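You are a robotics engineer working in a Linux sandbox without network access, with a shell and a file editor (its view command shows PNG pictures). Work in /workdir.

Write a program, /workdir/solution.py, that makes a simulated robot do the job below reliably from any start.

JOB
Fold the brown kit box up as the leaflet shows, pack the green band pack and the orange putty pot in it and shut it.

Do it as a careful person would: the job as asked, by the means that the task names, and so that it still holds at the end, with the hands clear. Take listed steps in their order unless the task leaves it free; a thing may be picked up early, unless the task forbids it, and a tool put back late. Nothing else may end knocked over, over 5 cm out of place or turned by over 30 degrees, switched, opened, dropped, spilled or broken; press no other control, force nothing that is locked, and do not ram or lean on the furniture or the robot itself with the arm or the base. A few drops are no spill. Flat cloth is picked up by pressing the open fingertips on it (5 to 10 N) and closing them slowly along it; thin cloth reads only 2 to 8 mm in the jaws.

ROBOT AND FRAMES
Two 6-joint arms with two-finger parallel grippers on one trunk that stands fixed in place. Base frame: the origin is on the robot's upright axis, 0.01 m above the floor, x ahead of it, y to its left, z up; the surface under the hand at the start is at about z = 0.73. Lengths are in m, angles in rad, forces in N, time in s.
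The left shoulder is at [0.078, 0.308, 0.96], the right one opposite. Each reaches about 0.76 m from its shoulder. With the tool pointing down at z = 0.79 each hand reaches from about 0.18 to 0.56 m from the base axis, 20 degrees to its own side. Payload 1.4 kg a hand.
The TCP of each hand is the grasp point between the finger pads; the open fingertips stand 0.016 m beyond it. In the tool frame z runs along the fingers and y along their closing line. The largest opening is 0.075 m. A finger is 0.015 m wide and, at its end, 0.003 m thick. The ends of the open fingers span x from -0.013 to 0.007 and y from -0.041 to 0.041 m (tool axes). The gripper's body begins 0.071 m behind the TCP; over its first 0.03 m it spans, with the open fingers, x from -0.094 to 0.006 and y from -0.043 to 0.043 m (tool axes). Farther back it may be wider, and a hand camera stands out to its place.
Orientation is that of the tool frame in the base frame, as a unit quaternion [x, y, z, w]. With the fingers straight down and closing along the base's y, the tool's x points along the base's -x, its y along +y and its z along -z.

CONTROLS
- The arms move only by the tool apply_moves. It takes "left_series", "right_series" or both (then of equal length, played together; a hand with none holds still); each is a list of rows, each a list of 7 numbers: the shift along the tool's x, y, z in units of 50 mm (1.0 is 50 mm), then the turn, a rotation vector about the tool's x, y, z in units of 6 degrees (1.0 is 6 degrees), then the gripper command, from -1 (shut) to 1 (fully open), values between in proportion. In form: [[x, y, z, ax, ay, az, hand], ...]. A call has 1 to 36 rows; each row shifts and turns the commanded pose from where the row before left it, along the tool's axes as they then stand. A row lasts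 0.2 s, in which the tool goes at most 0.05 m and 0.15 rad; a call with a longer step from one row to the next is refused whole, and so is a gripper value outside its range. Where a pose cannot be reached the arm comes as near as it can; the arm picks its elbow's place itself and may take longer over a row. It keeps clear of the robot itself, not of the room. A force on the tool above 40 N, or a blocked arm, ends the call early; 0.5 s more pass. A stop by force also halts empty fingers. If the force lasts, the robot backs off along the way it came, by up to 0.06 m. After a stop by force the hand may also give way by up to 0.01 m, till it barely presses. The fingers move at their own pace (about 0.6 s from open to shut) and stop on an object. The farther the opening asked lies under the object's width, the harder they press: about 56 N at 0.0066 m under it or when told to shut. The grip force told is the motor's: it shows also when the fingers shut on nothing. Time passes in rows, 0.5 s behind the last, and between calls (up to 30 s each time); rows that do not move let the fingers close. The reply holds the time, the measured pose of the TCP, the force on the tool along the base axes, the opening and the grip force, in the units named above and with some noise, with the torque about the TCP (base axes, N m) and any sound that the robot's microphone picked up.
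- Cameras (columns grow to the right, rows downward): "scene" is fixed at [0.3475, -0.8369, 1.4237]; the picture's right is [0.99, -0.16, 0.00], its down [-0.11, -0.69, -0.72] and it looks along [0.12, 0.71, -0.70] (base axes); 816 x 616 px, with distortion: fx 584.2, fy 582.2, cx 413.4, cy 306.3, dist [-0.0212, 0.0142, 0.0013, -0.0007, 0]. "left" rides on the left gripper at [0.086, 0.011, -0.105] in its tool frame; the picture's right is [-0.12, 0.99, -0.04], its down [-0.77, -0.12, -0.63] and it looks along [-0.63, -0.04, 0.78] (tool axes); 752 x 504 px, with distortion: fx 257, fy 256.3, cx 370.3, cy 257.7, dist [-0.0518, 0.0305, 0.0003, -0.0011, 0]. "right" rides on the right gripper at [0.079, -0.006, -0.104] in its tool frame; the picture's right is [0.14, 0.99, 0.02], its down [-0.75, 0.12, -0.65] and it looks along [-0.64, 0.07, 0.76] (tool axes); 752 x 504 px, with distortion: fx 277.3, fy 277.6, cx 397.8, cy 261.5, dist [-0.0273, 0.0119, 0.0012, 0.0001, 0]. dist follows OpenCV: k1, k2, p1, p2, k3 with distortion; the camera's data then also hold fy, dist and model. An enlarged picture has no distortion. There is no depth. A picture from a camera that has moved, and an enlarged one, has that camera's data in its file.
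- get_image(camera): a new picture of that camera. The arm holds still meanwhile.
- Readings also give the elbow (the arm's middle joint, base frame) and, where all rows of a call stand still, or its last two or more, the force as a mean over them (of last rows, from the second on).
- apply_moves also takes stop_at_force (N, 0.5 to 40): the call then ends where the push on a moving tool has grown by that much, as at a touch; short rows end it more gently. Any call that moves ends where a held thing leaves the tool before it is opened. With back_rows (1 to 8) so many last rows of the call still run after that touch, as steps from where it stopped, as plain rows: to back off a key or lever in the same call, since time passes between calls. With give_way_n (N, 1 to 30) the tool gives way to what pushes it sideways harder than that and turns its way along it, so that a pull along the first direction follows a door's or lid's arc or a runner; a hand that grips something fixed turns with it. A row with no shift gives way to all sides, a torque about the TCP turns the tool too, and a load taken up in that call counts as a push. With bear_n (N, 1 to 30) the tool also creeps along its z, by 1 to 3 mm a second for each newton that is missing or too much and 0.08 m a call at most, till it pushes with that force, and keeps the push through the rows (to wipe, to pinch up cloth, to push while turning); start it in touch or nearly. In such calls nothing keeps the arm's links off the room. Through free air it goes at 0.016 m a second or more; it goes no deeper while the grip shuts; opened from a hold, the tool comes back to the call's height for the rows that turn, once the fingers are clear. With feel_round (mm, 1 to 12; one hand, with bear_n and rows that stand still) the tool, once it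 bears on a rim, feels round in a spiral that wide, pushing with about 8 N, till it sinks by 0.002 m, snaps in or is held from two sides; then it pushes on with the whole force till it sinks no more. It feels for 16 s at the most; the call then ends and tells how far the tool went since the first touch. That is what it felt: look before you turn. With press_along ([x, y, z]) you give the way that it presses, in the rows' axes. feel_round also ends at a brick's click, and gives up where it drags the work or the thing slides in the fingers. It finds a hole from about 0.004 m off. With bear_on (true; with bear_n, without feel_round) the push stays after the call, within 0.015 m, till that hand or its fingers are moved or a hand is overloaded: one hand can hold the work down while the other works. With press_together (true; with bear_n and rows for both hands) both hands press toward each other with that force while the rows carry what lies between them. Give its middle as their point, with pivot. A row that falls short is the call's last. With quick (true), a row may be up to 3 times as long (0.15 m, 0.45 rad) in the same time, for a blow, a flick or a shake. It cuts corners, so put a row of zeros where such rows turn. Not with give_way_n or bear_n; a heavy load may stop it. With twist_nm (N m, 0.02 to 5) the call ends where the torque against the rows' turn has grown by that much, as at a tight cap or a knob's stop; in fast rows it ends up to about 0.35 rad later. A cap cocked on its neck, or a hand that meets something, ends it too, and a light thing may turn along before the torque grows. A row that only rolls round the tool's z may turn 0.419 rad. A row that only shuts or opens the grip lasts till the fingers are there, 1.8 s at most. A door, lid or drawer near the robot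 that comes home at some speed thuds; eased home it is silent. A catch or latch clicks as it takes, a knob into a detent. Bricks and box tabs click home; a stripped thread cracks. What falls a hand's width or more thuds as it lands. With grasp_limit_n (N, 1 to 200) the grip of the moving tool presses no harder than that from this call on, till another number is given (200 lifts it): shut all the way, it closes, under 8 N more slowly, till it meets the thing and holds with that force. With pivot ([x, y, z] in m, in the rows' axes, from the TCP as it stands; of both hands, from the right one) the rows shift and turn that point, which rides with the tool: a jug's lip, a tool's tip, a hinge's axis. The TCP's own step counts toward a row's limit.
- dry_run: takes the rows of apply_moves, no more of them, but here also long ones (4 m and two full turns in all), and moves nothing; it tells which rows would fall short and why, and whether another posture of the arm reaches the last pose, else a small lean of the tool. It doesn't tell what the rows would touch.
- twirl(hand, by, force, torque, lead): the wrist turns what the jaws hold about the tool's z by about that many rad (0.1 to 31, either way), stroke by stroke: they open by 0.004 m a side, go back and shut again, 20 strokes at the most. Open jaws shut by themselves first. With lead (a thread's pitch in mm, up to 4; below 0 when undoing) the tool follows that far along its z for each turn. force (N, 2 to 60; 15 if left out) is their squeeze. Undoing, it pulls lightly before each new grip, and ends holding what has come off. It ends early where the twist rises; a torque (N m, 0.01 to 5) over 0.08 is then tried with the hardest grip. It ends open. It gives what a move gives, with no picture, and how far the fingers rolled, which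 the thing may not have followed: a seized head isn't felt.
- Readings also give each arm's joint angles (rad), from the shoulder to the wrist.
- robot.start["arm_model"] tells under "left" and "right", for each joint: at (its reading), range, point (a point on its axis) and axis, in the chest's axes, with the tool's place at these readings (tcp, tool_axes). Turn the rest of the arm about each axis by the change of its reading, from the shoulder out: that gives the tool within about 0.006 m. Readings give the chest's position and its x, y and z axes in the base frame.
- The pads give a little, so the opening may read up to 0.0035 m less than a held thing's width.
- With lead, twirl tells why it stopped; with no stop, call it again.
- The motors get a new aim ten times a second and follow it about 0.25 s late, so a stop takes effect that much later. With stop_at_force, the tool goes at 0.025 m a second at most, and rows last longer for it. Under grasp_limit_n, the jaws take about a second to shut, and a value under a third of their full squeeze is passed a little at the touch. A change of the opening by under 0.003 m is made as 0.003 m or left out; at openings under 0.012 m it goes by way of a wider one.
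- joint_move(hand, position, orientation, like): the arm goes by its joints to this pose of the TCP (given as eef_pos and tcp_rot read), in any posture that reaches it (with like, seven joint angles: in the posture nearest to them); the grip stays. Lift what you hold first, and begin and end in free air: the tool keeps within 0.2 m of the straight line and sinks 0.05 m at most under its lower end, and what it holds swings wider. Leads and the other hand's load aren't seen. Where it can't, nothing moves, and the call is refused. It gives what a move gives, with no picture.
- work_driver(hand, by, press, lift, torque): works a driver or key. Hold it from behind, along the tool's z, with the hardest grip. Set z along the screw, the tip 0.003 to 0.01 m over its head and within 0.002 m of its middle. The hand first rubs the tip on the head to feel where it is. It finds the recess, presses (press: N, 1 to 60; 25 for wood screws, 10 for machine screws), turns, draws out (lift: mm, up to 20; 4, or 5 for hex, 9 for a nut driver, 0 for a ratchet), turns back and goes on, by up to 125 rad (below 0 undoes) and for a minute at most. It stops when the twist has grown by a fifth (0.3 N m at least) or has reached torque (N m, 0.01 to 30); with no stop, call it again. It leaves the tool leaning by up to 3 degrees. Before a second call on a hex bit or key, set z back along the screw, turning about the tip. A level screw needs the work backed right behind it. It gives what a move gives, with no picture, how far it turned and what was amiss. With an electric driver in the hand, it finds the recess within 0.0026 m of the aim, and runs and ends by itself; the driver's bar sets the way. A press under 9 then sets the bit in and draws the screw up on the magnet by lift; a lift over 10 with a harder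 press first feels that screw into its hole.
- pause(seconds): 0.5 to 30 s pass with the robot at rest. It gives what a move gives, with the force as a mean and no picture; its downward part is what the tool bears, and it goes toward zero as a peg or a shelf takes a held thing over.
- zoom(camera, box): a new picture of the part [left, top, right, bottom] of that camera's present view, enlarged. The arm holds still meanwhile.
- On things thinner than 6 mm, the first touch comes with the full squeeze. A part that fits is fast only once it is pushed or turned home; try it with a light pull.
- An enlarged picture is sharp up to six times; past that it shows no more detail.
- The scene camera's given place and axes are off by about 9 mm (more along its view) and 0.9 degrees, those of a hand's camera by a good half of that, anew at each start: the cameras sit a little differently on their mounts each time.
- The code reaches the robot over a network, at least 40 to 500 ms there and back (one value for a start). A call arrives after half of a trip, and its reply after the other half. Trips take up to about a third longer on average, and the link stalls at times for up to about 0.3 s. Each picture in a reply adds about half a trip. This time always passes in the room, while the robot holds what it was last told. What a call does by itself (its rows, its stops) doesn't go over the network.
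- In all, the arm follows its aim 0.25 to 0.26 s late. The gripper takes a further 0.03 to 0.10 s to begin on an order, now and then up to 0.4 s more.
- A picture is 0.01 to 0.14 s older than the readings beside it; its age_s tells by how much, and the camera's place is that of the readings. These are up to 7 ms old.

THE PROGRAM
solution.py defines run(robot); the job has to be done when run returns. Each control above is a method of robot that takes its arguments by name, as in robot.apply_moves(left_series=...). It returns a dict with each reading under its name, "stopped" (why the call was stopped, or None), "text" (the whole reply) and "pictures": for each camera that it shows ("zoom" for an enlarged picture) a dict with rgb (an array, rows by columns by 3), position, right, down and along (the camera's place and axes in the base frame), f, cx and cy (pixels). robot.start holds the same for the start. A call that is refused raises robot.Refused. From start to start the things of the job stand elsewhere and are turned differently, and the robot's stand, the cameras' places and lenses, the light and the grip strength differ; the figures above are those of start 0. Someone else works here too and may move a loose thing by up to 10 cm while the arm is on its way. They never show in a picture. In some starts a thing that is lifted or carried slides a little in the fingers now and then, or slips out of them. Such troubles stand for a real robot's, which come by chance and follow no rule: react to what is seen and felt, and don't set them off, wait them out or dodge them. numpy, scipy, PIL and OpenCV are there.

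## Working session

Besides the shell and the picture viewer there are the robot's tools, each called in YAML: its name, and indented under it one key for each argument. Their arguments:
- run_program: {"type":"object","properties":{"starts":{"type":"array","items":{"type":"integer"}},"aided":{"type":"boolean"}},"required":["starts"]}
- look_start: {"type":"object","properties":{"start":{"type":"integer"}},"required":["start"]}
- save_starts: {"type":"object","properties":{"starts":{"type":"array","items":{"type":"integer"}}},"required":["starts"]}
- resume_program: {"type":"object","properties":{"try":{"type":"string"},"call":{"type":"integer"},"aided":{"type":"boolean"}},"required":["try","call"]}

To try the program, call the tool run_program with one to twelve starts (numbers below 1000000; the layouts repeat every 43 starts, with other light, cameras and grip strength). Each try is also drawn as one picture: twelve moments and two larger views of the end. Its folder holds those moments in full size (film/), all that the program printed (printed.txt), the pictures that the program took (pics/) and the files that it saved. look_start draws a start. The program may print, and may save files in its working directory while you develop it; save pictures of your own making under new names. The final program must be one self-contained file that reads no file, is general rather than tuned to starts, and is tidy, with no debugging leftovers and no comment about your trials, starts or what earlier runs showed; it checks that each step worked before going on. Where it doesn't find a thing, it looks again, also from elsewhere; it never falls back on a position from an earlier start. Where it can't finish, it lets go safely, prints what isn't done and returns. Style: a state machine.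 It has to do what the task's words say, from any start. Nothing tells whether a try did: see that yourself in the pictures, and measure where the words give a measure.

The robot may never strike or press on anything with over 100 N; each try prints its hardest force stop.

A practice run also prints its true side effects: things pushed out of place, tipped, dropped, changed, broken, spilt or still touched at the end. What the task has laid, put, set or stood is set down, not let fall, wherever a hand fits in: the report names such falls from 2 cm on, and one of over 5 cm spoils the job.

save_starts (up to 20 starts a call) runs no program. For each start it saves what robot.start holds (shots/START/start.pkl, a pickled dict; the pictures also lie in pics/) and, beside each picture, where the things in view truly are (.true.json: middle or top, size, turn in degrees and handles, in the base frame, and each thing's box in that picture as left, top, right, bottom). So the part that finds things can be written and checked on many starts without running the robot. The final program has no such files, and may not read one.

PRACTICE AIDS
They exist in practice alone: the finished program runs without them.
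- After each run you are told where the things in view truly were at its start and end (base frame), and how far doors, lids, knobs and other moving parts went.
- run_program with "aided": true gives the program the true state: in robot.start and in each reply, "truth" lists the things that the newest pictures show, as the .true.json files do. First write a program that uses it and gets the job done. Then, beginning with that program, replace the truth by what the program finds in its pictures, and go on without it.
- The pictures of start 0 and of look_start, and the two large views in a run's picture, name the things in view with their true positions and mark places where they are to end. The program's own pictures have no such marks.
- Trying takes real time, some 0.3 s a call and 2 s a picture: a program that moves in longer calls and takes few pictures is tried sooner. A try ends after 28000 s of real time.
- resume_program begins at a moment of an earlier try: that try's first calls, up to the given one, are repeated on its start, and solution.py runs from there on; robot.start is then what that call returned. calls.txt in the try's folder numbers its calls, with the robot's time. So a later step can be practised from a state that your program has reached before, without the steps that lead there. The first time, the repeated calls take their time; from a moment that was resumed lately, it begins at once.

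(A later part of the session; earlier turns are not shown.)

```bash
cd /workdir && ls && wc -l src/*.py exp/*.py *.py && cat mk L
```

```text
L
__pycache__
dev.py
exp
fake.py
last
mk
montage.py
pics
runs
shots
solution.py
src
start0
tmp
   196 src/a_geom.py
    68 src/b_box.py
   228 src/c_belief.py
   185 src/d_fit.py
   143 src/e_room.py
   181 src/f_rig.py
   147 src/g_strokes.py
   250 src/h_skills.py
    26 exp/e1.py
     6 exp/e10.py
    18 exp/e11.py
    37 exp/e12.py
     9 exp/e13.py
    17 exp/e14.py
    15 exp/e15.py
    32 exp/e2.py
    27 exp/e3.py
    19 exp/e4.py
    20 exp/e5.py
    21 exp/e6.py
    10 exp/e7.py
    20 exp/e8.py
    13 exp/e9.py
     2 exp/fakehooks.py
    76 exp/harness.py
    21 exp/p0.py
    52 exp/rig0.py
    17 dev.py
    45 fake.py
    14 montage.py
  1490 solution.py
  3405 total
#!/bin/bash
cd /workdir; cat src/[a-z]_*.py exp/harness.py $1 > solution.py; echo "CK='$2'" >> solution.py; python3 -m py_compile solution.py
#!/usr/bin/env python3
"""compact log: ./L [rundir-prefix] [from-call] [to-call]"""
import sys,glob,re
a=sys.argv[1:]
d=sorted(glob.glob('/workdir/runs/'+(a[0] if a and a[0]!='.' else '')+'*'))[-1]
lo=int(a[1]) if len(a)>1 else 0;hi=int(a[2]) if len(a)>2 else 1e9
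out=[];n=0
for l in open(d+'/log.txt').read().split('\n'):
    m=re.match(r'#(\d+) (.*)',l)
    if m: n=int(m[1])
    if not lo<=n<=hi or re.match(r'\s*[~^]+$',l) or l.startswith('    '): continue
    l=re.sub(r'\s+',' ',l).replace('[ ','[').replace(' ]',']').replace('. ',' ').replace('.]',']')
    if m and m[2].startswith('drive') and out and ' drive' in out[-1]: out[-1]+=' |'+m[2][5:]
    elif l.startswith(' File'): out[-1]+=' >'+l.split(' in ')[-1]+':'+l.split('line ')[1].split(',')[0]
    else: out.append(l[:260])
print(d);print('\n'.join(out))
```

```bash
cd /workdir && cat src/a_geom.py src/b_box.py
```

```text
import functools
import itertools

import cv2
import numpy as np
from scipy.spatial.transform import Rotation

# ----------------------------------------------------------------------------
# Geometry
# ----------------------------------------------------------------------------

MM = 0.001
X, Y, Z = np.eye(3)


def frame(rot=None, pos=(0, 0, 0)):
    out = np.eye(4)
    if rot is not None:
        out[:3, :3] = rot
    out[:3, 3] = pos
    return out


def rodrigues(vec):
    return cv2.Rodrigues(np.asarray(vec, float))[0]


def rotvec(rot):
    return Rotation.from_matrix(rot).as_rotvec()


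def spin(axis, degrees):
    return rodrigues(np.asarray(axis, float) * np.radians(degrees))


def turn_about(point, axis, degrees):
    rot = spin(axis, degrees)
    return frame(rot, point - rot @ point)


def inverse(pose):
    return frame(pose[:3, :3].T, -pose[:3, :3].T @ pose[:3, 3])


def apply(pose, points):
    return np.asarray(points, float) @ pose[:3, :3].T + pose[:3, 3]


def unit(vec):
    return vec / (np.linalg.norm(vec, axis=-1, keepdims=True) + 1e-12)


def heading(degrees):
    return np.array([np.cos(np.radians(degrees)), np.sin(np.radians(degrees)), 0.0])


def shifted(pose, way):
    return frame(pose[:3, :3], pose[:3, 3] + way)


def blend(a, b, share):
    rot = a[:3, :3] @ rodrigues(rotvec(a[:3, :3].T @ b[:3, :3]) * share)
    return frame(rot, a[:3, 3] + (b[:3, 3] - a[:3, 3]) * share)


# ----------------------------------------------------------------------------
# The arms
# ----------------------------------------------------------------------------

HANDS = ("left", "right")
DOWN = np.diag([-1.0, 1.0, -1.0])
TIP = np.array([0.001, 0.0, 0.016])
SHOULDER = {"left": np.array([0.06, 0.3, 0.96]), "right": np.array([0.06, -0.3, 0.96])}
JOINT_POINTS = np.array([[0, 0, 0], [0.02, 0, 0], [0.02, 0, 0.264], [0.265, 0, 0.324],
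                         [0.339, 0, 0.324], [0.339, 0, 0.324]])
JOINT_AXES = np.array([Z, Y, Y, Y, Z, X])
JOINT_LOW = np.array([-2.58, -1.536, -1.12, -1.536, -1.536, -2.059])
JOINT_HIGH = np.array([2.58, 2.059, 1.483, 1.536, 1.536, 2.059])
TOOL_AT_ZERO = frame(np.array([-Z, Y, X]).T, (0.5053, 0, 0.28))
WRIST = np.array([-0.044, 0, -0.1663])


def attitude(yaw, lean_to=0.0, lean=0.0):
    """Fingers down and turned by yaw, then the hand leant towards the heading lean_to."""
    return spin(heading(lean_to + 90), lean) @ spin(Z, yaw) @ DOWN


def tip_pose(point, rot, tip=TIP):
    return frame(rot, np.asarray(point, float) - rot @ tip)


def lowest_tip(rot, y=0.0):
    """The point across a fingertip's flat end that meets the table first."""
    return np.array([0.0015 - 0.0055 * np.clip(rot[2, 0] * 20, -1, 1), y, TIP[2]])


def link_frames(hand, joints):
    out, pose = [], frame(None, SHOULDER[hand])
    for point, axis, angle in zip(JOINT_POINTS, JOINT_AXES, joints):
        pose = pose @ turn_about(point, axis, np.degrees(angle))
        out.append(pose)
    return out


def forward(hand, joints):
    return link_frames(hand, joints)[-1] @ TOOL_AT_ZERO


def solve_joints(hand, pose):
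    """The joint angles for a tool pose, and their margin to the limits (below 0: out of reach)."""
    wrist = apply(pose, WRIST) - SHOULDER[hand]
    yaw = np.arctan2(wrist[1], wrist[0])
    rot = rodrigues(-yaw * Z) @ pose[:3, :3] @ TOOL_AT_ZERO[:3, :3].T
    pitch = np.arctan2(-rot[2, 0], rot[0, 0])
    swing = np.arcsin(np.clip(rot[1, 0], -1, 1))
    roll = np.arctan2(-rot[1, 2], rot[1, 1])
    out = np.hypot(*wrist[:2]) - 0.02 - 0.074 * np.cos(pitch)
    up = wrist[2] + 0.074 * np.sin(pitch)
    upper, fore, span = 0.264, np.hypot(0.245, 0.06), np.hypot(out, up)
    cosine = (span ** 2 - upper ** 2 - fore ** 2) / (2 * upper * fore)
    bend = np.arccos(np.clip(cosine, -1, 1))
    shoulder = np.arctan2(out, up) - np.arctan2(fore * np.sin(bend), upper + fore * np.cos(bend))
    elbow = bend - np.arctan2(0.245, 0.06)
    joints = np.array([yaw, shoulder, elbow, pitch - shoulder - elbow, swing, roll])
    margin = min((joints - JOINT_LOW).min(), (JOINT_HIGH - joints).min(),
                 (upper + fore - 0.004 - span) * 10)
    return joints, margin


def within_reach(hand, pose):
    joints, margin = solve_joints(hand, pose)
    return pose if margin > 0.02 else forward(hand, np.clip(joints, JOINT_LOW + 0.02, JOINT_HIGH - 0.02))


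def block(xs, ys, zs):
    return np.array([(x, y, z) for x in xs for y in ys for z in zs], float)


@functools.lru_cache(200)
def hand_parts(gap):
    """Convex pieces of a hand in its tool frame: the fingers from their tips, body and camera."""
    levels = [(16, -4, 3), (-9, -27, 7.5), (-33, -50, 17), (-54, -92, 22), (-63, -92, 22)]
    parts = [np.vstack([block((back, 7), (0, sign * thick), (z,)) * MM + sign * gap / 2 * Y
                        for z, back, thick in pair])
             for pair in zip(levels, levels[1:]) for sign in (-1, 1)]
    parts.append(block((-94, 7), (-45, 45), (-63, -88)) * MM)
    for first in (0, 45):
        parts.append(np.array([heading(a) * 30 + (-44, 0, z)
                               for a in range(first, 360, 90) for z in (-88, -195)]) * MM)
    parts.append(block((-20, 80), (-12, 12), (-112, -126)) * MM)
    parts.append(np.array([(x, y, z) for y in (-22, 22) for x, z in
                           ((70, -116), (91, -95), (112, -116), (91, -137))]) * MM)
    return np.array(parts)


LINK_PARTS = [(1, block((-15, 55), (-35, 35), (20, 300)) * MM),
              (2, block((-15, 90), (-45, 45), (230, 355)) * MM),
              (2, block((60, 295), (-30, 30), (295, 353)) * MM),
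              (3, block((237, 345), (-35, 35), (296, 375)) * MM),
              (3, block((309, 369), (-30, 30), (355, 415)) * MM)]
LINK_MASSES = [(1, 1.5, (0.02, 0, 0.13)), (2, 1.0, (0.14, 0, 0.32)), (3, 0.47, (0.32, 0, 0.38)),
               (4, 0.4, (0.34, 0, 0.33)), (5, 0.6, (0.42, 0, 0.32))]


def arm_parts(hand, pose, gap, joints=None):
    links = link_frames(hand, solve_joints(hand, pose)[0] if joints is None else joints)
    return np.concatenate([apply(pose, hand_parts(gap)), [apply(links[i], p) for i, p in LINK_PARTS]])


def weight_torques(hand, joints):
    links = link_frames(hand, joints)
    points = np.array([apply(link, p) for link, p in zip(links, JOINT_POINTS)])
    axes = np.array([link[:3, :3] @ a for link, a in zip(links, JOINT_AXES)])
    torques = np.zeros(6)
    for index, mass, centre in LINK_MASSES:
        lever = apply(links[index], centre) - points
        moment = 9.8 * mass * (lever[:, 0] * axes[:, 1] - lever[:, 1] * axes[:, 0])
        torques[:index + 1] += moment[:index + 1]
    return torques


PLATFORM = ((-0.1, 0.185), (-0.46, 0.46), (0.845, 0.895))
JOINT_STIFFNESS = np.array([290.0, 290, 270, 9.2, 9.2, 9.2])


def joint_torques(hand, pose, force, point=TIP):
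    joints = solve_joints(hand, pose)[0]
    return np.array([link[:3, :3] @ axis @ np.cross(apply(pose, point) - apply(link, at), force)
                     for link, at, axis in zip(link_frames(hand, joints), JOINT_POINTS, JOINT_AXES)])


def pressing(hand, pose, force, point=TIP):
    """The command under which the soft arm, held at this pose, pushes with this force."""
    joints = solve_joints(hand, pose)[0]
    pushed = forward(hand, joints + joint_torques(hand, pose, force, point) / JOINT_STIFFNESS)
    return pushed @ inverse(forward(hand, joints)) @ pose


# ----------------------------------------------------------------------------
# The box: origin in the middle of its floor, y to the front wall, x to the far side
# ----------------------------------------------------------------------------

HALF_CARD = 1.5 * MM


class Panel:
    """A stiff panel of the blank: its hinge and its outline, in mm, as the blank lies flat."""

    def __init__(self, parent, hinge, outward, outline):
        self.parent = parent
        self.outward = np.asarray(outward, float)
        self.hinge = self.outward * hinge * MM
        self.axis = np.cross(self.outward, Z)
        points = np.array([(x, y, 0.0) for x, y in outline]) * MM
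        area = np.cross(points, np.roll(points, -1, 0))[:, 2].sum()
        self.outline = points if area > 0 else points[::-1]
        self.length = ((points - self.hinge) @ self.outward).max()
        self.slab = block(*zip(points.min(0) - HALF_CARD * Z, points.max(0) + HALF_CARD * Z))
        self.hinge = self.hinge + self.axis * (self.slab.mean(0) @ self.axis)

    def spot(self, out, along=0.0, up=0.0):
        """The point so far out from the hinge's middle, along the hinge and above the card's middle."""
        return self.hinge + out * self.outward + along * self.axis + up * Z


def make_panels():
    def mirrored(half):
        return half + [(-x, y) for x, y in half[::-1]]

    def flipped(points, sx, sy=1):
        return [(sx * x, sy * y) for x, y in points]

    side = [(91.5, -78), (143.2, -78), (143.2, 78), (91.5, 78)]
    ear = [(94.6, 78), (141.5, 78), (141.5, 117), (131.4, 137), (94.6, 137)]
    wing = [(87.2, -140.7), (93.3, -140.9), (103.5, -147.5), (116, -161), (124.6, -174.7),
            (132.5, -190), (132.5, -263.5), (87.2, -281.5)]
    panels = {
        "floor": Panel(None, 0, Y, mirrored([(91.5, -81.5), (91.5, 81.5)])),
        "front": Panel("floor", 81.5, Y, mirrored([(91.3, 81.5), (91.3, 134.5)])),
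        "rim": Panel("front", 134.5, Y, mirrored([(87.6, 134.5), (87.6, 141.4)])),
        "inner": Panel("rim", 141.4, Y, mirrored([(87.6, 141.4), (84.5, 189.8)])),
        "back": Panel("floor", 81.5, -Y, mirrored([(91.3, -81.5), (91.3, -134.6)])),
        "lid": Panel("back", 134.6, -Y, mirrored([(87.2, -134.6), (87.2, -287.3)])),
        "flap": Panel("lid", 287.3, -Y, mirrored([(83.3, -287.3), (71.3, -333)])),
    }
    for name, sx in (("near", -1), ("far", 1)):
        panels[name] = Panel("floor", 91.5, sx * X, flipped(side, sx))
        panels[name + " front ear"] = Panel(name, 78, Y, flipped(ear, sx))
        panels[name + " back ear"] = Panel(name, 78, -Y, flipped(ear, sx, -1))
        panels[name + " wing"] = Panel("lid", 87.2, sx * X, flipped(wing, sx))
    return panels


PANELS = make_panels()
HINGES = [name for name in PANELS if name != "floor"]


def panel_frames(angles):
    """For each panel, the move from its place in the flat blank to its folded place."""
    frames = {"floor": np.eye(4)}
    for name in HINGES:
        panel = PANELS[name]
        frames[name] = frames[panel.parent] @ turn_about(panel.hinge, panel.axis, angles[name])
    return frames
```

```bash
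cd /workdir && cat src/c_belief.py src/d_fit.py
```

```text
# ----------------------------------------------------------------------------
# What the robot believes: errors of arms and cameras, the box's place and its folds
# ----------------------------------------------------------------------------

def twist(values):
    return frame(rodrigues(values[3:]), values[:3])


def twist_columns(rot, point):
    """Base-frame twists of unit shifts along, and turns about, the axes rot through point."""
    out = np.zeros((6, 6))
    out[:3, :3] = out[3:, 3:] = rot
    out[:3, 3:] = np.cross(point, rot.T).T
    return out


class Belief:
    """One Gaussian over all that is not read exactly."""

    def __init__(self, start):
        links = np.tile([0.001] * 3 + [0.005] * 3, (6, 1))
        links[:, 3:] += JOINT_AXES * np.array([0.012, 0.035, 0.04, 0.04, 0.02, 0.05])[:, None]
        links[0, :3] = 0.002
        spreads = {"box": [0.1, 0.1, 0.015, 0.001, 0.001, 1.0],
                   "angles": [0.3] * len(HINGES),
                   "scene": [0.006, 0.006, 0.015, 0.012, 0.012, 0.012]}
        self.mount = {}
        for hand in HANDS:
            spreads[hand + " links"] = links.ravel()
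            spreads[hand + " sag"] = [1e-5, 0.002, 0.004, 0.008, 0.008, 1e-5]
            spreads[hand] = [0.004, 0.004, 0.009, 0.008, 0.008, 0.008]
            model = start["arm_model"][hand]
            tool = frame(nearest_rotation(model["tool_axes"]), start[hand + "_eef_pos"])
            self.mount[hand] = inverse(tool) @ View(hand, start["pictures"][hand]).read
        self.part, at = {}, 0
        for name, values in spreads.items():
            self.part[name] = np.arange(at, at + len(values))
            at += len(values)
        self.mean = np.zeros(at)
        self.cov = np.diag(np.concatenate(list(spreads.values())) ** 2)

    def values(self, name):
        return self.mean[self.part[name]]

    @property
    def box(self):
        x, y, z, roll, pitch, yaw = self.values("box")
        return frame(rodrigues([roll, pitch, 0]) @ rodrigues(yaw * Z), (x, y, z))

    @property
    def yaw(self):
        return np.degrees(self.values("box")[5])

    @property
    def angles(self):
        return dict(zip(HINGES, self.values("angles")))

    def index(self, hinge):
        return self.part["angles"][HINGES.index(hinge)]

    def doubt(self, hinge):
        return np.sqrt(self.cov[self.index(hinge), self.index(hinge)])

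    def forget(self, index, value, spread):
        self.mean[index] = value
        self.cov[index, :] = self.cov[:, index] = 0
        self.cov[index, index] = spread ** 2

    def expect(self, hinge, degrees, spread):
        self.forget(self.index(hinge), degrees, spread)

    def expect_box(self, x, y, yaw, spread, turn):
        self.forget(0, x, spread)
        self.forget(1, y, spread)
        self.forget(5, np.radians(yaw), np.radians(turn))

    def loosen_box(self, spread, turn):
        self.expect_box(*self.box[:2, 3], self.yaw, spread, turn)

    def links(self, hand, read):
        """The true link frames when the tool is read at this pose."""
        joints = solve_joints(hand, read)[0]
        joints = joints + self.values(hand + " sag") * weight_torques(hand, joints)
        errors = self.values(hand + " links").reshape(6, 6)
        out, pose = [], frame(None, SHOULDER[hand])
        for point, axis, angle, error in zip(JOINT_POINTS, JOINT_AXES, joints, errors):
            rot = rodrigues(error[3:]) @ rodrigues(axis * angle)
            pose = pose @ frame(rot, point + error[:3] - rot @ point)
            out.append(pose)
        return out

    def true_pose(self, hand, read):
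        solved = forward(hand, solve_joints(hand, read)[0])
        return self.links(hand, read)[-1] @ TOOL_AT_ZERO @ inverse(solved) @ read

    def read_pose(self, hand, true):
        """The reading at which the tool truly has this pose."""
        read = true
        for _ in range(3):
            read = read @ inverse(self.true_pose(hand, read)) @ true
        return read

    def tool_slopes(self, hand, read):
        """The tool's base-frame twist per unit of each unknown."""
        slopes = np.zeros((6, len(self.mean)))
        columns = [twist_columns(link[:3, :3], apply(link, point))
                   for link, point in zip(self.links(hand, read), JOINT_POINTS)]
        slopes[:, self.part[hand + " links"]] = np.hstack(columns)
        about_axes = np.array([c[:, 3:] @ a for c, a in zip(columns, JOINT_AXES)]).T
        torques = weight_torques(hand, solve_joints(hand, read)[0])
        slopes[:, self.part[hand + " sag"]] = about_axes * torques
        return slopes

    def camera(self, view):
        """A view's true camera pose, and its base-frame twist per unit of each unknown."""
        if view.name == "scene":
            pose, slopes = view.read, np.zeros((6, len(self.mean)))
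        else:
            read = view.read @ inverse(self.mount[view.name])
            pose = self.true_pose(view.name, read) @ self.mount[view.name]
            slopes = self.tool_slopes(view.name, read)
        pose = pose @ twist(self.values(view.name))
        slopes[:, self.part[view.name]] = twist_columns(pose[:3, :3], pose[:3, 3])
        return pose, slopes

    def measure(self, slopes, misses, noise):
        slopes = np.atleast_2d(slopes)
        spread = slopes @ self.cov @ slopes.T + np.eye(len(slopes)) * noise ** 2
        gain = self.cov @ slopes.T @ np.linalg.inv(spread)
        self.mean = self.mean + gain @ np.atleast_1d(misses)
        self.cov = self.cov - gain @ spread @ gain.T


# ----------------------------------------------------------------------------
# Pictures
# ----------------------------------------------------------------------------

def nearest_rotation(axes):
    left, _, right = np.linalg.svd(np.array(axes, float).T)
    return left @ right


class View:
    """A picture with its camera's data."""

    def __init__(self, name, picture):
        self.name = name
        self.rgb = np.asarray(picture["rgb"])
        self.size = np.array(self.rgb.shape[1::-1])
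        self.read = frame(nearest_rotation([picture[k] for k in ("right", "down", "along")]),
                          picture["position"])
        self.focal = np.array([picture["f"], picture.get("fy", picture["f"])])
        self.centre = np.array([picture["cx"], picture["cy"]])
        self.dist = np.array(picture.get("dist", np.zeros(5)), float)
        self.smooth = cv2.GaussianBlur(self.rgb.astype(np.float32), (0, 0), 0.8) + 8
        self.hidden = np.zeros(self.rgb.shape[:2], np.uint8)

    def pixels(self, points):
        """Pixels of points given in the camera's frame."""
        xy = np.clip(points[..., :2] / np.maximum(points[..., 2:], 1e-3), -50, 50)
        x, y = xy[..., 0], xy[..., 1]
        r2 = np.minimum(x * x + y * y, 4.0)
        k1, k2, p1, p2, k3 = self.dist
        gain = 1 + r2 * (k1 + r2 * (k2 + r2 * k3))
        bent = np.stack([x * gain + 2 * p1 * x * y + p2 * (r2 + 2 * x * x),
                         y * gain + p1 * (r2 + 2 * y * y) + 2 * p2 * x * y], -1)
        return bent * self.focal + self.centre

    def inside(self, pixels, border=3):
        return ((pixels > border) & (pixels < self.size - 1 - border)).all(-1)

    def hide(self, parts):
        """Marks the pixels covered by convex parts, given in the camera's frame."""
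        for part in parts:
            shares = np.linspace(0, 1, 5)[:, None, None, None]
            points = (part[:, None] * shares + part[None] * (1 - shares)).reshape(-1, 3)
            points = points[points[:, 2] > 0.02]
            if len(points) > 3:
                hull = cv2.convexHull(self.pixels(points).astype(np.int32))
                cv2.fillConvexPoly(self.hidden, hull, 1)
        self.hidden = cv2.dilate(self.hidden, np.ones((9, 9), np.uint8))


def sample(image, pixels):
    flat = np.clip(pixels.reshape(-1, pixels.shape[-2], 2), -9, 9999).astype(np.float32)
    values = cv2.remap(image, flat, None, cv2.INTER_LINEAR, borderMode=cv2.BORDER_REPLICATE)
    return values.reshape(pixels.shape[:-1] + image.shape[2:])


def find_fingertips(belief, hand, views):
    """Corrects a hand camera's mount by where it sees its own open fingertips."""
    view = views[0]
    grey = np.median([v.smooth[..., :2].mean(2) / np.percentile(v.smooth[..., :2], 70)
                      for v in views], 0).astype(np.float32)
    corners = np.array([[6.3, -39, 15.4], [6.3, 39, 15.4]]) * MM

    def project(points, change=np.zeros(6)):
        mount = belief.mount[hand] @ twist(belief.values(hand) + change)
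        return view.pixels(apply(inverse(mount), points))

    found = []
    for corner in corners:
        at = project(corner)
        up = unit(at - project(corner - 0.01 * Z + np.sign(corner[1]) * 0.001 * Y))
        across = np.array([-up[1], up[0]])
        steps = np.arange(-45, 45, 0.25)
        patch = sample(grey, at - steps[:, None, None] * up + steps[None, :, None] * across)
        limit = (np.percentile(patch[-100:], 8) + np.percentile(patch[:100], 30)) / 2
        labels = cv2.connectedComponents((patch < limit).astype(np.uint8))[1]
        counts = np.bincount(labels[-20:].ravel())[1:]
        if not counts.any():
            return False
        rows, columns = np.nonzero(labels == 1 + counts.argmax())
        top = rows.min()
        if top == 0:
            return False
        found.append(at - steps[top] * up + steps[columns[rows < top + 8]].mean() * across)
    prior = belief.mean.copy(), belief.cov.copy()
    for _ in range(3):
        slopes = np.zeros((4, len(belief.mean)))
        slopes[:, belief.part[hand]] = np.array(
            [(project(corners, d * 1e-5) - project(corners)).ravel() * 1e5 for d in np.eye(6)]).T
        misses = (np.array(found) - project(corners)).ravel() + slopes @ (belief.mean - prior[0])
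        belief.mean, belief.cov = prior
        belief.measure(slopes, misses, 0.5)
    return True


# ----------------------------------------------------------------------------
# Fitting the folded box to pictures
# ----------------------------------------------------------------------------

def edge_samples():
    """Points along the panels' edges: panel, place, outward normal, and which hinge it is."""
    rows = []
    for number, (name, panel) in enumerate(PANELS.items()):
        for a, b in zip(panel.outline, np.roll(panel.outline, -1, 0)):
            count = int(np.linalg.norm(b - a) / (4 * MM))
            normal = np.cross(unit(b - a), Z)
            if count < 3 or (name != "floor" and normal @ panel.outward < -0.999):
                continue
            hinges = [i for i, child in enumerate(PANELS.values())
                      if child.parent == name and normal @ child.outward > 0.999]
            for share in (np.arange(count) + 0.5) / count:
                point = a + (b - a) * share
                if name == "inner" and normal[1] > 0.9 and 33 * MM < abs(point[0]) < 66 * MM:
                    point = point + 3 * MM * Y
                rows.append((number, point, normal, hinges[0] if hinges else 0))
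    for x in np.r_[-65:-33:2.5, 35:67:2.5]:
        rows.append((0, np.array([x, 74.3, 0]) * MM, Y, -1))
    return [np.array(column) for column in zip(*rows)]


EDGE_PANEL, EDGE_POINT, EDGE_NORMAL, EDGE_HINGE = edge_samples()


def carried_by():
    """Which hinges (columns) move which panel (rows)."""
    table = np.zeros((len(PANELS), len(HINGES)))
    for row, name in enumerate(PANELS):
        while name != "floor":
            table[row, HINGES.index(name)] = 1
            name = PANELS[name].parent
    return table


CARRIED = carried_by()


def card_depths(frames, rays, margin):
    """For each panel and ray from the camera: at which multiple of the ray it is hit, or inf."""
    depths = np.full((len(frames), len(rays)), np.inf)
    for number, (pose, panel) in enumerate(zip(frames, PANELS.values())):
        eye, local = inverse(pose)[:3, 3], rays @ pose[:3, :3]
        normals = np.cross(unit(np.roll(panel.outline, -1, 0) - panel.outline), Z)
        limits = np.r_[(normals * panel.outline).sum(1) + margin, HALF_CARD, HALF_CARD]
        normals = np.vstack([normals, Z, -Z])
        rate = local @ normals.T + 1e-12
        reach = (limits - normals @ eye) / rate
        enter = np.where(rate < 0, reach, 0).max(1)
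        hit = enter < np.where(rate > 0, reach, np.inf).min(1)
        depths[number, hit] = enter[hit]
    return depths


class Sketch:
    """The edges of the box that a view should show."""

    def __init__(self, view, box_in_camera, angles):
        self.frames = np.array([box_in_camera @ f for f in panel_frames(angles).values()])
        rot = self.frames[EDGE_PANEL, :3, :3]
        points = np.einsum("nij,nj->ni", rot, EDGE_POINT) + self.frames[EDGE_PANEL, :3, 3]
        outward, face = np.einsum("nij,nj->ni", rot, EDGE_NORMAL), rot[:, :, 2]
        along = np.cross(face, outward)
        side = unit(np.cross(along, points))
        side *= np.sign((side * outward).sum(1) + 1e-12)[:, None]
        cut, slot = EDGE_HINGE == 0, EDGE_HINGE < 0
        lift = (side * face).sum(1)
        offset = np.where(cut[:, None], face * np.sign(lift)[:, None], side) * HALF_CARD
        scale = view.focal[0] / np.maximum(points[:, 2], 0.01)
        own = np.arange(len(PANELS))[:, None]
        own = (own == EDGE_PANEL) | ((own == EDGE_HINGE) & (EDGE_HINGE > 0))
        covered = np.where(own, np.inf, card_depths(self.frames, points, MM)).min(0)
        covered = (1 - covered) * np.linalg.norm(points, axis=1) > 3 * MM
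        beyond = points + offset + side * (3 / scale + MM)[:, None]
        free = np.isinf(card_depths(self.frames, beyond, 0).min(0))
        free &= np.isinf(card_depths(self.frames, beyond + side * 3 * MM, 0).min(0))
        towards = -face * np.sign((face * points).sum(1))[:, None] * HALF_CARD
        child = self.frames[np.maximum(EDGE_HINGE, 0), :3, 2]
        corner = (face + child) / np.maximum(1 + (face * child).sum(1), 0.7)[:, None]
        inner = (face * points).sum(1) < 0
        both = inner == ((child * points).sum(1) < 0)
        crease = np.where(inner[:, None], corner, -unit(corner)) * HALF_CARD
        offset = np.where(((EDGE_HINGE > 0) & both)[:, None], crease, offset)
        offset = np.where(slot[:, None], towards, offset)
        points = points + offset
        pixels = view.pixels(points)
        tangent = view.pixels(points + along * MM) - pixels
        normal = unit(tangent[:, ::-1] * [1, -1])
        normal *= np.sign(((view.pixels(points + side * MM) - pixels) * normal).sum(1))[:, None]
        other = np.where(slot[:, None], points + outward * 2.2 * MM, points - 2 * offset)
        width = np.abs(((view.pixels(other) - pixels) * normal).sum(1))
        bend = np.abs(np.r_[0, list(angles.values())])[np.maximum(EDGE_HINGE, 0)]
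        keep = ~covered & (points[:, 2] > 0.03) & view.inside(pixels, 5)
        keep &= (np.abs(points[:, :2]).max(1) < 1.7 * points[:, 2]) & (cut | slot | (bend > 30))
        keep &= sample(view.hidden, pixels) == 0
        self.points, self.pixels, self.normal = points[keep], pixels[keep], normal[keep]
        self.panel, self.free, self.slot = EDGE_PANEL[keep], (free & ~slot)[keep], slot[keep]
        self.crease = (EDGE_HINGE > 0)[keep]
        self.width = np.where(slot | (cut & ((outward * points).sum(1) < 0)), width, 0)[keep]
        self.scale = scale[keep]
        self.weight = np.minimum(np.linalg.norm(tangent, axis=1)[keep], 1.0)


def edge_strength(view, sketch, reach):
    """How much the picture looks like each sketched edge, at steps of a pixel across it."""
    steps = np.arange(-reach, reach + 1)[None, :, None]

    def colour(shift):
        shift = np.reshape(shift, (-1, 1, 1))
        return sample(view.smooth, sketch.pixels[:, None] + sketch.normal[:, None] * (steps + shift))

    def warmth(rgb):
        return np.log(rgb[..., 0] / rgb[..., 2])

    within, beyond = colour(-3 - sketch.width), colour(3)
    before, after = colour(-1), colour(1)
    step = warmth(within) - warmth(beyond)
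    rise = (after - before)[..., 2] / beyond[..., 2]
    return np.maximum(rise, 0) * (step > 0.15) * (beyond[..., 2] > 1.1 * within[..., 2]) * sketch.free[:, None] * 3


def fit_box(belief, views, rounds=8):
    """Updates the belief from pictures; gives the share of sketched outline that was found."""
    size = len(belief.mean)
    play = np.tile([0.0004] * 3 + [0.003] * 3, len(views))
    prior = np.r_[belief.mean, np.zeros(len(play))]
    cov = np.zeros((len(prior),) * 2)
    cov[:size, :size], cov[size:, size:] = belief.cov, np.diag(play ** 2)
    scales = np.sqrt(np.diag(cov))
    stiffness = np.linalg.inv(cov / np.outer(scales, scales)) / np.outer(scales, scales)
    state = prior.copy()
    for turn in range(rounds):
        parts, shares = [], []
        for number, view in enumerate(views):
            own = size + 6 * number + np.arange(6)
            camera, camera_slopes = belief.camera(view)
            camera = camera @ twist(state[own])
            sketch = Sketch(view, inverse(camera) @ belief.box, belief.angles)
            if len(sketch.points) < 10:
                shares.append((0, 0))
                continue
            pull = np.stack([((view.pixels(sketch.points + d * 1e-5) - sketch.pixels)
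                              * sketch.normal).sum(1) * 1e5 for d in np.eye(3)], 1) @ camera[:3, :3].T
            wrench = np.c_[pull, np.cross(apply(camera, sketch.points), pull)]
            slopes = np.zeros((len(pull), len(state)))
            slopes[:, :size] = -wrench @ camera_slopes
            slopes[:, own] = -wrench @ twist_columns(camera[:3, :3], camera[:3, 3])
            slopes[:, belief.part["box"]] = wrench @ twist_columns(np.eye(3), belief.box[:3, 3])
            hinges = np.array([twist_columns(f[:3, :3], apply(f, PANELS[n].hinge))[:, 3:] @ PANELS[n].axis
                               for n, f in zip(HINGES, camera @ sketch.frames[1:])]).T
            slopes[:, belief.part["angles"]] = np.radians(wrench @ hinges) * CARRIED[sketch.panel]
            spread = np.sqrt(((slopes @ cov) * slopes).sum(1))
            spread = np.minimum(spread, 20) * 0.55 ** turn + 0.4 + 0.3 * MM * sketch.scale
            reach = int(min(2.5 * spread.max(), 50)) + 2
            strength = edge_strength(view, sketch, reach)
            steps = np.arange(-reach, reach + 1)
            liked = strength * np.exp(-0.5 * (steps / (2 * spread[:, None] + 1)) ** 2)
            peak = (strength[:, 1:-1] >= strength[:, :-2]) & (strength[:, 1:-1] >= strength[:, 2:])
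            best, rows = (liked[:, 1:-1] * peak).argmax(1) + 1, np.arange(len(pull))
            low, top, high = (strength[rows, best + k] for k in (-1, 0, 1))
            miss = steps[best] + np.clip((low - high) / np.minimum(2 * (low - 2 * top + high), -1e-6), -1, 1)
            noise = 1.0 + 0.9 * MM * sketch.scale
            trust = np.clip((top - 0.1) / 0.3, 0, 1) * sketch.weight / noise ** 2
            parts.append((slopes, miss, trust, spread))
            met = (top > 0.15) & (np.abs(miss) < 1 + MM * sketch.scale)
            shares.append(((met * sketch.weight)[sketch.free].sum(), sketch.weight[sketch.free].sum()))
            view.debug = sketch, miss, top, met
        if not parts:
            return shares
        slopes, miss, trust, spread = (np.concatenate(p) for p in zip(*parts))
        change = np.zeros(len(state))
        for slack in (3, 2, 1.4):
            weight = trust / (1 + ((miss - slopes @ change) / (slack * spread)) ** 2) ** 2
            normal = stiffness + slopes.T @ (slopes * weight[:, None])
            change = np.linalg.solve(normal, slopes.T @ (weight * miss) + stiffness @ (prior - state))
        state = state + change
        belief.mean = state[:size].copy()
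    posterior = np.linalg.inv(normal * np.outer(scales, scales)) * np.outer(scales, scales)
    belief.cov = (posterior + posterior.T)[:size, :size] / 2
    return shares
```

```bash
cd /workdir && cat src/e_room.py src/f_rig.py
```

```text
# ----------------------------------------------------------------------------
# Room to move
# ----------------------------------------------------------------------------

DIRECTIONS = np.array([heading(137.5 * i) * np.sqrt(1 - z * z) + z * Z
                       for i, z in enumerate(np.linspace(0.005, 0.995, 90))] + [X, Y, Z])
AMPLE, TIGHT, ARM_CLEARANCE = 20 * MM, -2 * MM, 15 * MM
FINGER_PARTS = 6


class Space:
    """What one arm has to keep clear of: convex pieces, each with the distance to be kept."""

    def __init__(self, hand, table, pieces, offsets):
        self.hand, self.table, self.offsets = hand, table, offsets
        corners = np.array([piece for piece, _ in pieces])
        normals = unit(np.cross(corners[:, 4] - corners[:, 0], corners[:, 2] - corners[:, 0]))
        self.directions = np.vstack([DIRECTIONS, np.unique(normals[:30].round(2), axis=0)]).T
        extents = (corners @ self.directions).astype(np.float32)
        self.low, self.high = extents.min(1), extents.max(1)
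        self.needs = np.empty((len(hand_parts(0.0)) + len(LINK_PARTS), len(pieces)))
        for column, (_, need) in zip(self.needs.T, pieces):
            column[:FINGER_PARTS], column[FINGER_PARTS:] = np.broadcast_to(need, 2)

    def reach(self, pose):
        """The joints for a pose, and their margin to the limits, counted like a distance."""
        joints, margin = solve_joints(self.hand, pose)
        read = joints + self.offsets
        margin = min(margin, (read - JOINT_LOW).min(), (JOINT_HIGH - read).min())
        return joints, (margin - 0.05) * 0.1

    def room(self, pose, gap, enough=-1.0):
        """The least spare distance of the arm at this pose."""
        joints, margin = self.reach(pose)
        if margin < enough:
            return margin
        parts = arm_parts(self.hand, pose, round(gap, 3), joints)
        extents = (parts @ self.directions).astype(np.float32)
        gaps = np.maximum(extents.min(1)[:, None] - self.high, self.low - extents.max(1)[:, None])
        self.last = gaps.max(2) - self.needs
        return min(margin, self.last.min(), parts[4:, :, 2].min() - self.table - 8 * MM)

    def sweep(self, corners):
        """The poses along straight lines in joint space."""
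        for a, b in zip(corners, corners[1:]):
            count = int(np.abs((b - a) * [3, 3, 2, 1.5, 1.5, 1]).max() / 0.13) + 1
            for share in np.arange(1, count + 1) / count:
                yield forward(self.hand, a + (b - a) * share)

    def route(self, start, goal, gap):
        """Poses that lead through free air from start to goal."""
        def joints(pose):
            return solve_joints(self.hand, pose)[0]

        ends = joints(start), joints(goal)
        ends_room = [min(self.room(pose, gap), 10 * MM) - 3 * MM for pose in (start, goal)]

        def shortfall(pose):
            return min(10 * MM, *(room + 0.1 * np.linalg.norm(pose[:3, 3] - end[:3, 3])
                                  for room, end in zip(ends_room, (start, goal)))) - self.room(pose, gap)

        def detours():
            yield []
            for height in (0.03, 0.06, 0.1, 0.15):
                over = [joints(shifted(pose, height * Z)) for pose in (start, goal)]
                yield from (over[:1], over[1:], over)
            chance = np.random.default_rng(0)
            for spread in np.linspace(0.1, 0.6, 400):
                share = chance.random()
                yield [end + (PARKED[self.hand] - end) * share * chance.random(6) + chance.normal(0, spread / 2, 6)
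                       for end in ends]

        for detour in detours():
            corners = [ends[0], *detour, ends[1]]
            if all(shortfall(pose) <= 0 for pose in self.sweep(corners)):
                return list(self.sweep(corners))[:-1] + [goal]
        raise Trouble("the %s arm finds no free way" % self.hand)


PARKED = {"left": np.array([0.7, -0.05, 0.2, 1.2, 0.0, 0.0]),
          "right": np.array([-0.7, -0.05, 0.2, 1.2, 0.0, 0.0])}


class Option:
    """A way to do a step: its cost, the poses that need room, and the commands that go beyond them."""

    def __init__(self, result, cost, checks):
        self.result, self.cost, self.checks = result, cost, checks
        self.stands = []

    def score(self):
        room = AMPLE
        for space, pose, gap, *commands in self.checks:
            room = min(room, space.room(pose, gap, TIGHT), *(space.reach(c)[1] + 4 * MM for c in commands))
            if room < TIGHT:
                return -np.inf
            self.stands += [(space.hand, p, round(gap, 3)) for p in (pose, *commands)]
        return room - AMPLE - self.cost

    def extents(self):
        parts = np.concatenate([arm_parts(*stand) for stand in self.stands])
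        extents = (parts @ DIRECTIONS.T).astype(np.float32)
        return extents.min(1), extents.max(1)

    def distance(self, other):
        (low, high), (other_low, other_high) = self.extents, other.extents
        return np.maximum(low[:, None] - other_high, other_low - high[:, None]).max(2).min()


def roomiest(options):
    """The result of the option with the most room after its cost."""
    best, found = -np.inf, None
    for option in sorted(options, key=lambda option: option.cost):
        if -option.cost > best and option.score > best:
            best, found = option.score, option.result
    if found is None:
        raise Trouble("the hand has no room for the next step")
    log('roomiest', round(best * 1000, 1))
    return found


def roomiest_pair(firsts, seconds, cost):
    """The results of two options, one for each hand, that leave the most room together."""
    best, found = -np.inf, None
    firsts, seconds = (sorted(options, key=lambda option: -option.score) for options in (firsts, seconds))
    for first in firsts:
        for second in seconds:
            score = first.score + second.score
            if score <= best:
                break
            score -= cost(first.result, second.result)
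            if first.result.hand != second.result.hand and score > best:
                room = min(first.distance(second) - ARM_CLEARANCE, AMPLE)
                if room > 0 and score + room - AMPLE > best:
                    best, found = score + room - AMPLE, (first.result, second.result)
    if found is None:
        raise Trouble("the hands have no room for the next step")
    log('roomiest', round(best * 1000, 1), *found)
    return found


# ----------------------------------------------------------------------------
# Moving and looking
# ----------------------------------------------------------------------------

OPEN, SHUT = 0.075, 0.0
OTHER = {"left": "right", "right": "left"}


class Trouble(Exception):
    """A step did not work."""


class Rig:
    """Drives the robot in true base-frame poses, and keeps the belief up to date."""

    def __init__(self, robot):
        self.robot = robot
        self.reply = robot.start
        self.belief = Belief(robot.start)
        self.scene = View("scene", robot.start["pictures"]["scene"])
        self.command = {hand: self.read(hand) for hand in HANDS}
        self.opening = {hand: self.gap(hand) for hand in HANDS}
        self.heard = ""
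        self.obstacles = {}
        self.hold = None

    def call(self, control, **arguments):
        reply = getattr(self.robot, control)(**arguments)
        if "left_eef_pos" in reply:
            self.reply = reply
            self.heard += reply["text"].lower()
        return reply

    def read(self, hand):
        return frame(Rotation.from_quat(self.reply[hand + "_tcp_rot"]).as_matrix(),
                     self.reply[hand + "_eef_pos"])

    def gap(self, hand):
        return self.reply[hand + "_finger_gap"]

    def pose(self, hand):
        return self.belief.true_pose(hand, self.read(hand))

    def aim(self, hand):
        return self.belief.true_pose(hand, self.command[hand])

    def lag(self, hand):
        """How far the fingertips are from where they are told to be."""
        return apply(self.read(hand), TIP) - apply(self.command[hand], TIP)

    def rows(self, goals, step):
        """Cuts goals into rows: for each hand its read pose and opening."""
        now, rows = {hand: (self.command[hand], self.opening[hand]) for hand in goals[0]}, []
        for goal in goals:
            ends, count = dict(now), 1
            for hand, end in goal.items():
                pose, opening = now[hand]
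                if np.isscalar(end):
                    now[hand] = ends[hand] = pose, end
                    continue
                end, wanted = end if isinstance(end, tuple) else (end, opening)
                ends[hand] = within_reach(hand, self.belief.read_pose(hand, end)), wanted
                way = inverse(pose) @ ends[hand][0]
                turn = np.linalg.norm(rotvec(way[:3, :3])) / min(0.145, 12 * step)
                count = max(count, int(max(np.linalg.norm(way[:3, 3]) / step, turn,
                                           abs(wanted - opening) / step)) + 1)
            rows += [{hand: (blend(pose, ends[hand][0], share), opening + (ends[hand][1] - opening) * share)
                      for hand, (pose, opening) in now.items()} for share in np.arange(1, count + 1) / count]
            now = ends
        return rows

    def move_together(self, goals, step=0.045, **options):
        """Takes the hands through goals; each gives a hand a pose, an opening, or both."""
        rows = self.rows(goals, step)
        for first in range(0, len(rows), 36):
            series = {hand + "_series": [] for hand in goals[0]}
            for row in rows[first:first + 36]:
                for hand, (pose, opening) in row.items():
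                    way = inverse(self.command[hand]) @ pose
                    series[hand + "_series"].append([float(v) for v in (
                        *(way[:3, 3] / 0.05), *(np.degrees(rotvec(way[:3, :3])) / 6),
                        np.clip(2 * opening / OPEN - 1, -1, 1))])
                    self.command[hand], self.opening[hand] = pose, opening
            reply = self.call("apply_moves", **series, **options)
            if reply["stopped"] or "out of reach" in reply["text"]:
                self.command.update({hand: self.read(hand) for hand in goals[0]})
                raise Trouble("a move was cut short")

    def move(self, hand, path, step=0.045, **options):
        self.move_together([{hand: goal} for goal in path], step, **options)

    @property
    def table(self):
        return self.belief.box[2, 3] - HALF_CARD

    def space(self, hand, angles=(), touching=(), beside=None, box=None):
        """The space for a hand, beside the other arm as it stands or at the given poses and gaps."""
        belief, other = self.belief, OTHER[hand]
        box = belief.box if box is None else box
        frames = panel_frames({**belief.angles, **dict(angles)})
        pieces = [(apply(box @ frames[name], panel.slab),
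                   (-1 if name in touching or frames[name][2, 2] > 0.99 > 100 * frames[name][2, 3]
                    else 2 * MM, 2 * MM)) for name, panel in PANELS.items()]
        pieces.append((block(*PLATFORM), 10 * MM))
        pieces += list(self.obstacles.values())
        for pose, gap in [(self.pose(other), self.gap(other))] if beside is None else beside:
            pieces += [(part, ARM_CLEARANCE) for part in arm_parts(other, pose, gap)]
        offsets = solve_joints(hand, self.read(hand))[0] - solve_joints(hand, self.pose(hand))[0]
        return Space(hand, self.table, pieces, offsets)

    def travel(self, hand, goal, gap):
        route = self.space(hand).route(self.aim(hand), goal, gap)
        self.opening[hand] = gap
        self.move(hand, route, grasp_limit_n=200)

    def park(self, hand):
        goal = forward(hand, PARKED[hand])
        if np.abs(self.aim(hand) - goal).max() > 0.02:
            self.travel(hand, goal, self.opening[hand])

    def settle(self, hand, pose, step=0.015):
        """Goes to a pose in free air and makes up for the arm's lag; gives the amount made up."""
        self.move(hand, [pose], step)
        trim = -0.7 * np.clip(self.lag(hand), -4 * MM, 4 * MM)
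        self.move(hand, [shifted(pose, trim)], step)
        return trim

    def bearing(self, hand):
        return self.reply[hand + "_ft_force"][2]

    def land(self, hand, pose):
        """Lowers the fingertips at this pose till they touch."""
        trim = self.settle(hand, shifted(pose, 6 * MM * Z)) * [1, 1, 0]
        for depth in np.arange(1, 14, 1.7) * MM:
            self.move(hand, [shifted(pose, trim - depth * Z)], 0.004)
            if self.bearing(hand) > (6 if self.lag(hand)[2] > 3 * MM else 8):
                self.where(hand)
                return
        raise Trouble("the fingertips met nothing")

    def felt_height(self, hand, tip, height):
        """Takes in that this point of the tool touches at this height in the box's frame."""
        point = apply(self.pose(hand), tip)
        slopes = np.r_[Z, np.cross(point, Z)] @ self.belief.tool_slopes(hand, self.read(hand))
        slopes[self.belief.part["box"]] -= np.r_[Z, np.cross(point - self.belief.box[:3, 3], Z)]
        miss = height - apply(inverse(self.belief.box), point)[2] - 0.07 * MM * self.bearing(hand)
        log('felt', round(miss * 1000, 1))
        if abs(miss) > 7 * MM:
            raise Trouble("the fingertips came down on something else")
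        self.belief.measure(slopes, miss, 0.4 * MM)

    def picture(self, name):
        """A hand camera's picture, or the scene camera's enlarged round the box; arms masked."""
        if name == "scene":
            frames = panel_frames(self.belief.angles)
            corners = np.vstack([apply(frames[n], panel.outline) for n, panel in PANELS.items()])
            camera = self.belief.camera(self.scene)[0]
            pixels = self.scene.pixels(apply(inverse(camera) @ self.belief.box, corners))
            low = np.clip(pixels.min(0) - 35, 0, self.scene.size - 60)
            high = np.clip(pixels.max(0) + 35, 60, self.scene.size)
            reply = self.call("zoom", camera=name, box=[int(v) for v in (*low, *high)])
            view = View(name, reply["pictures"]["zoom"])
        else:
            view = View(name, self.call("get_image", camera=name)["pictures"][name])
        self.mask_robot(view)
        return view

    def mask_robot(self, view):
        parts = [block(*PLATFORM)]
        for hand in HANDS:
            links, own = self.belief.links(hand, self.read(hand)), hand_parts(self.gap(hand))
            parts += [apply(self.pose(hand), p) for p in (own[:-2] if hand == view.name else own)]
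            parts += [apply(links[index], p) for index, p in LINK_PARTS]
        to_camera = inverse(self.belief.camera(view)[0])
        view.hide([apply(to_camera, part) for part in parts])

    def look(self, *names):
        views = [self.picture(name) for name in names]
        return fit_box(self.belief, views)
```

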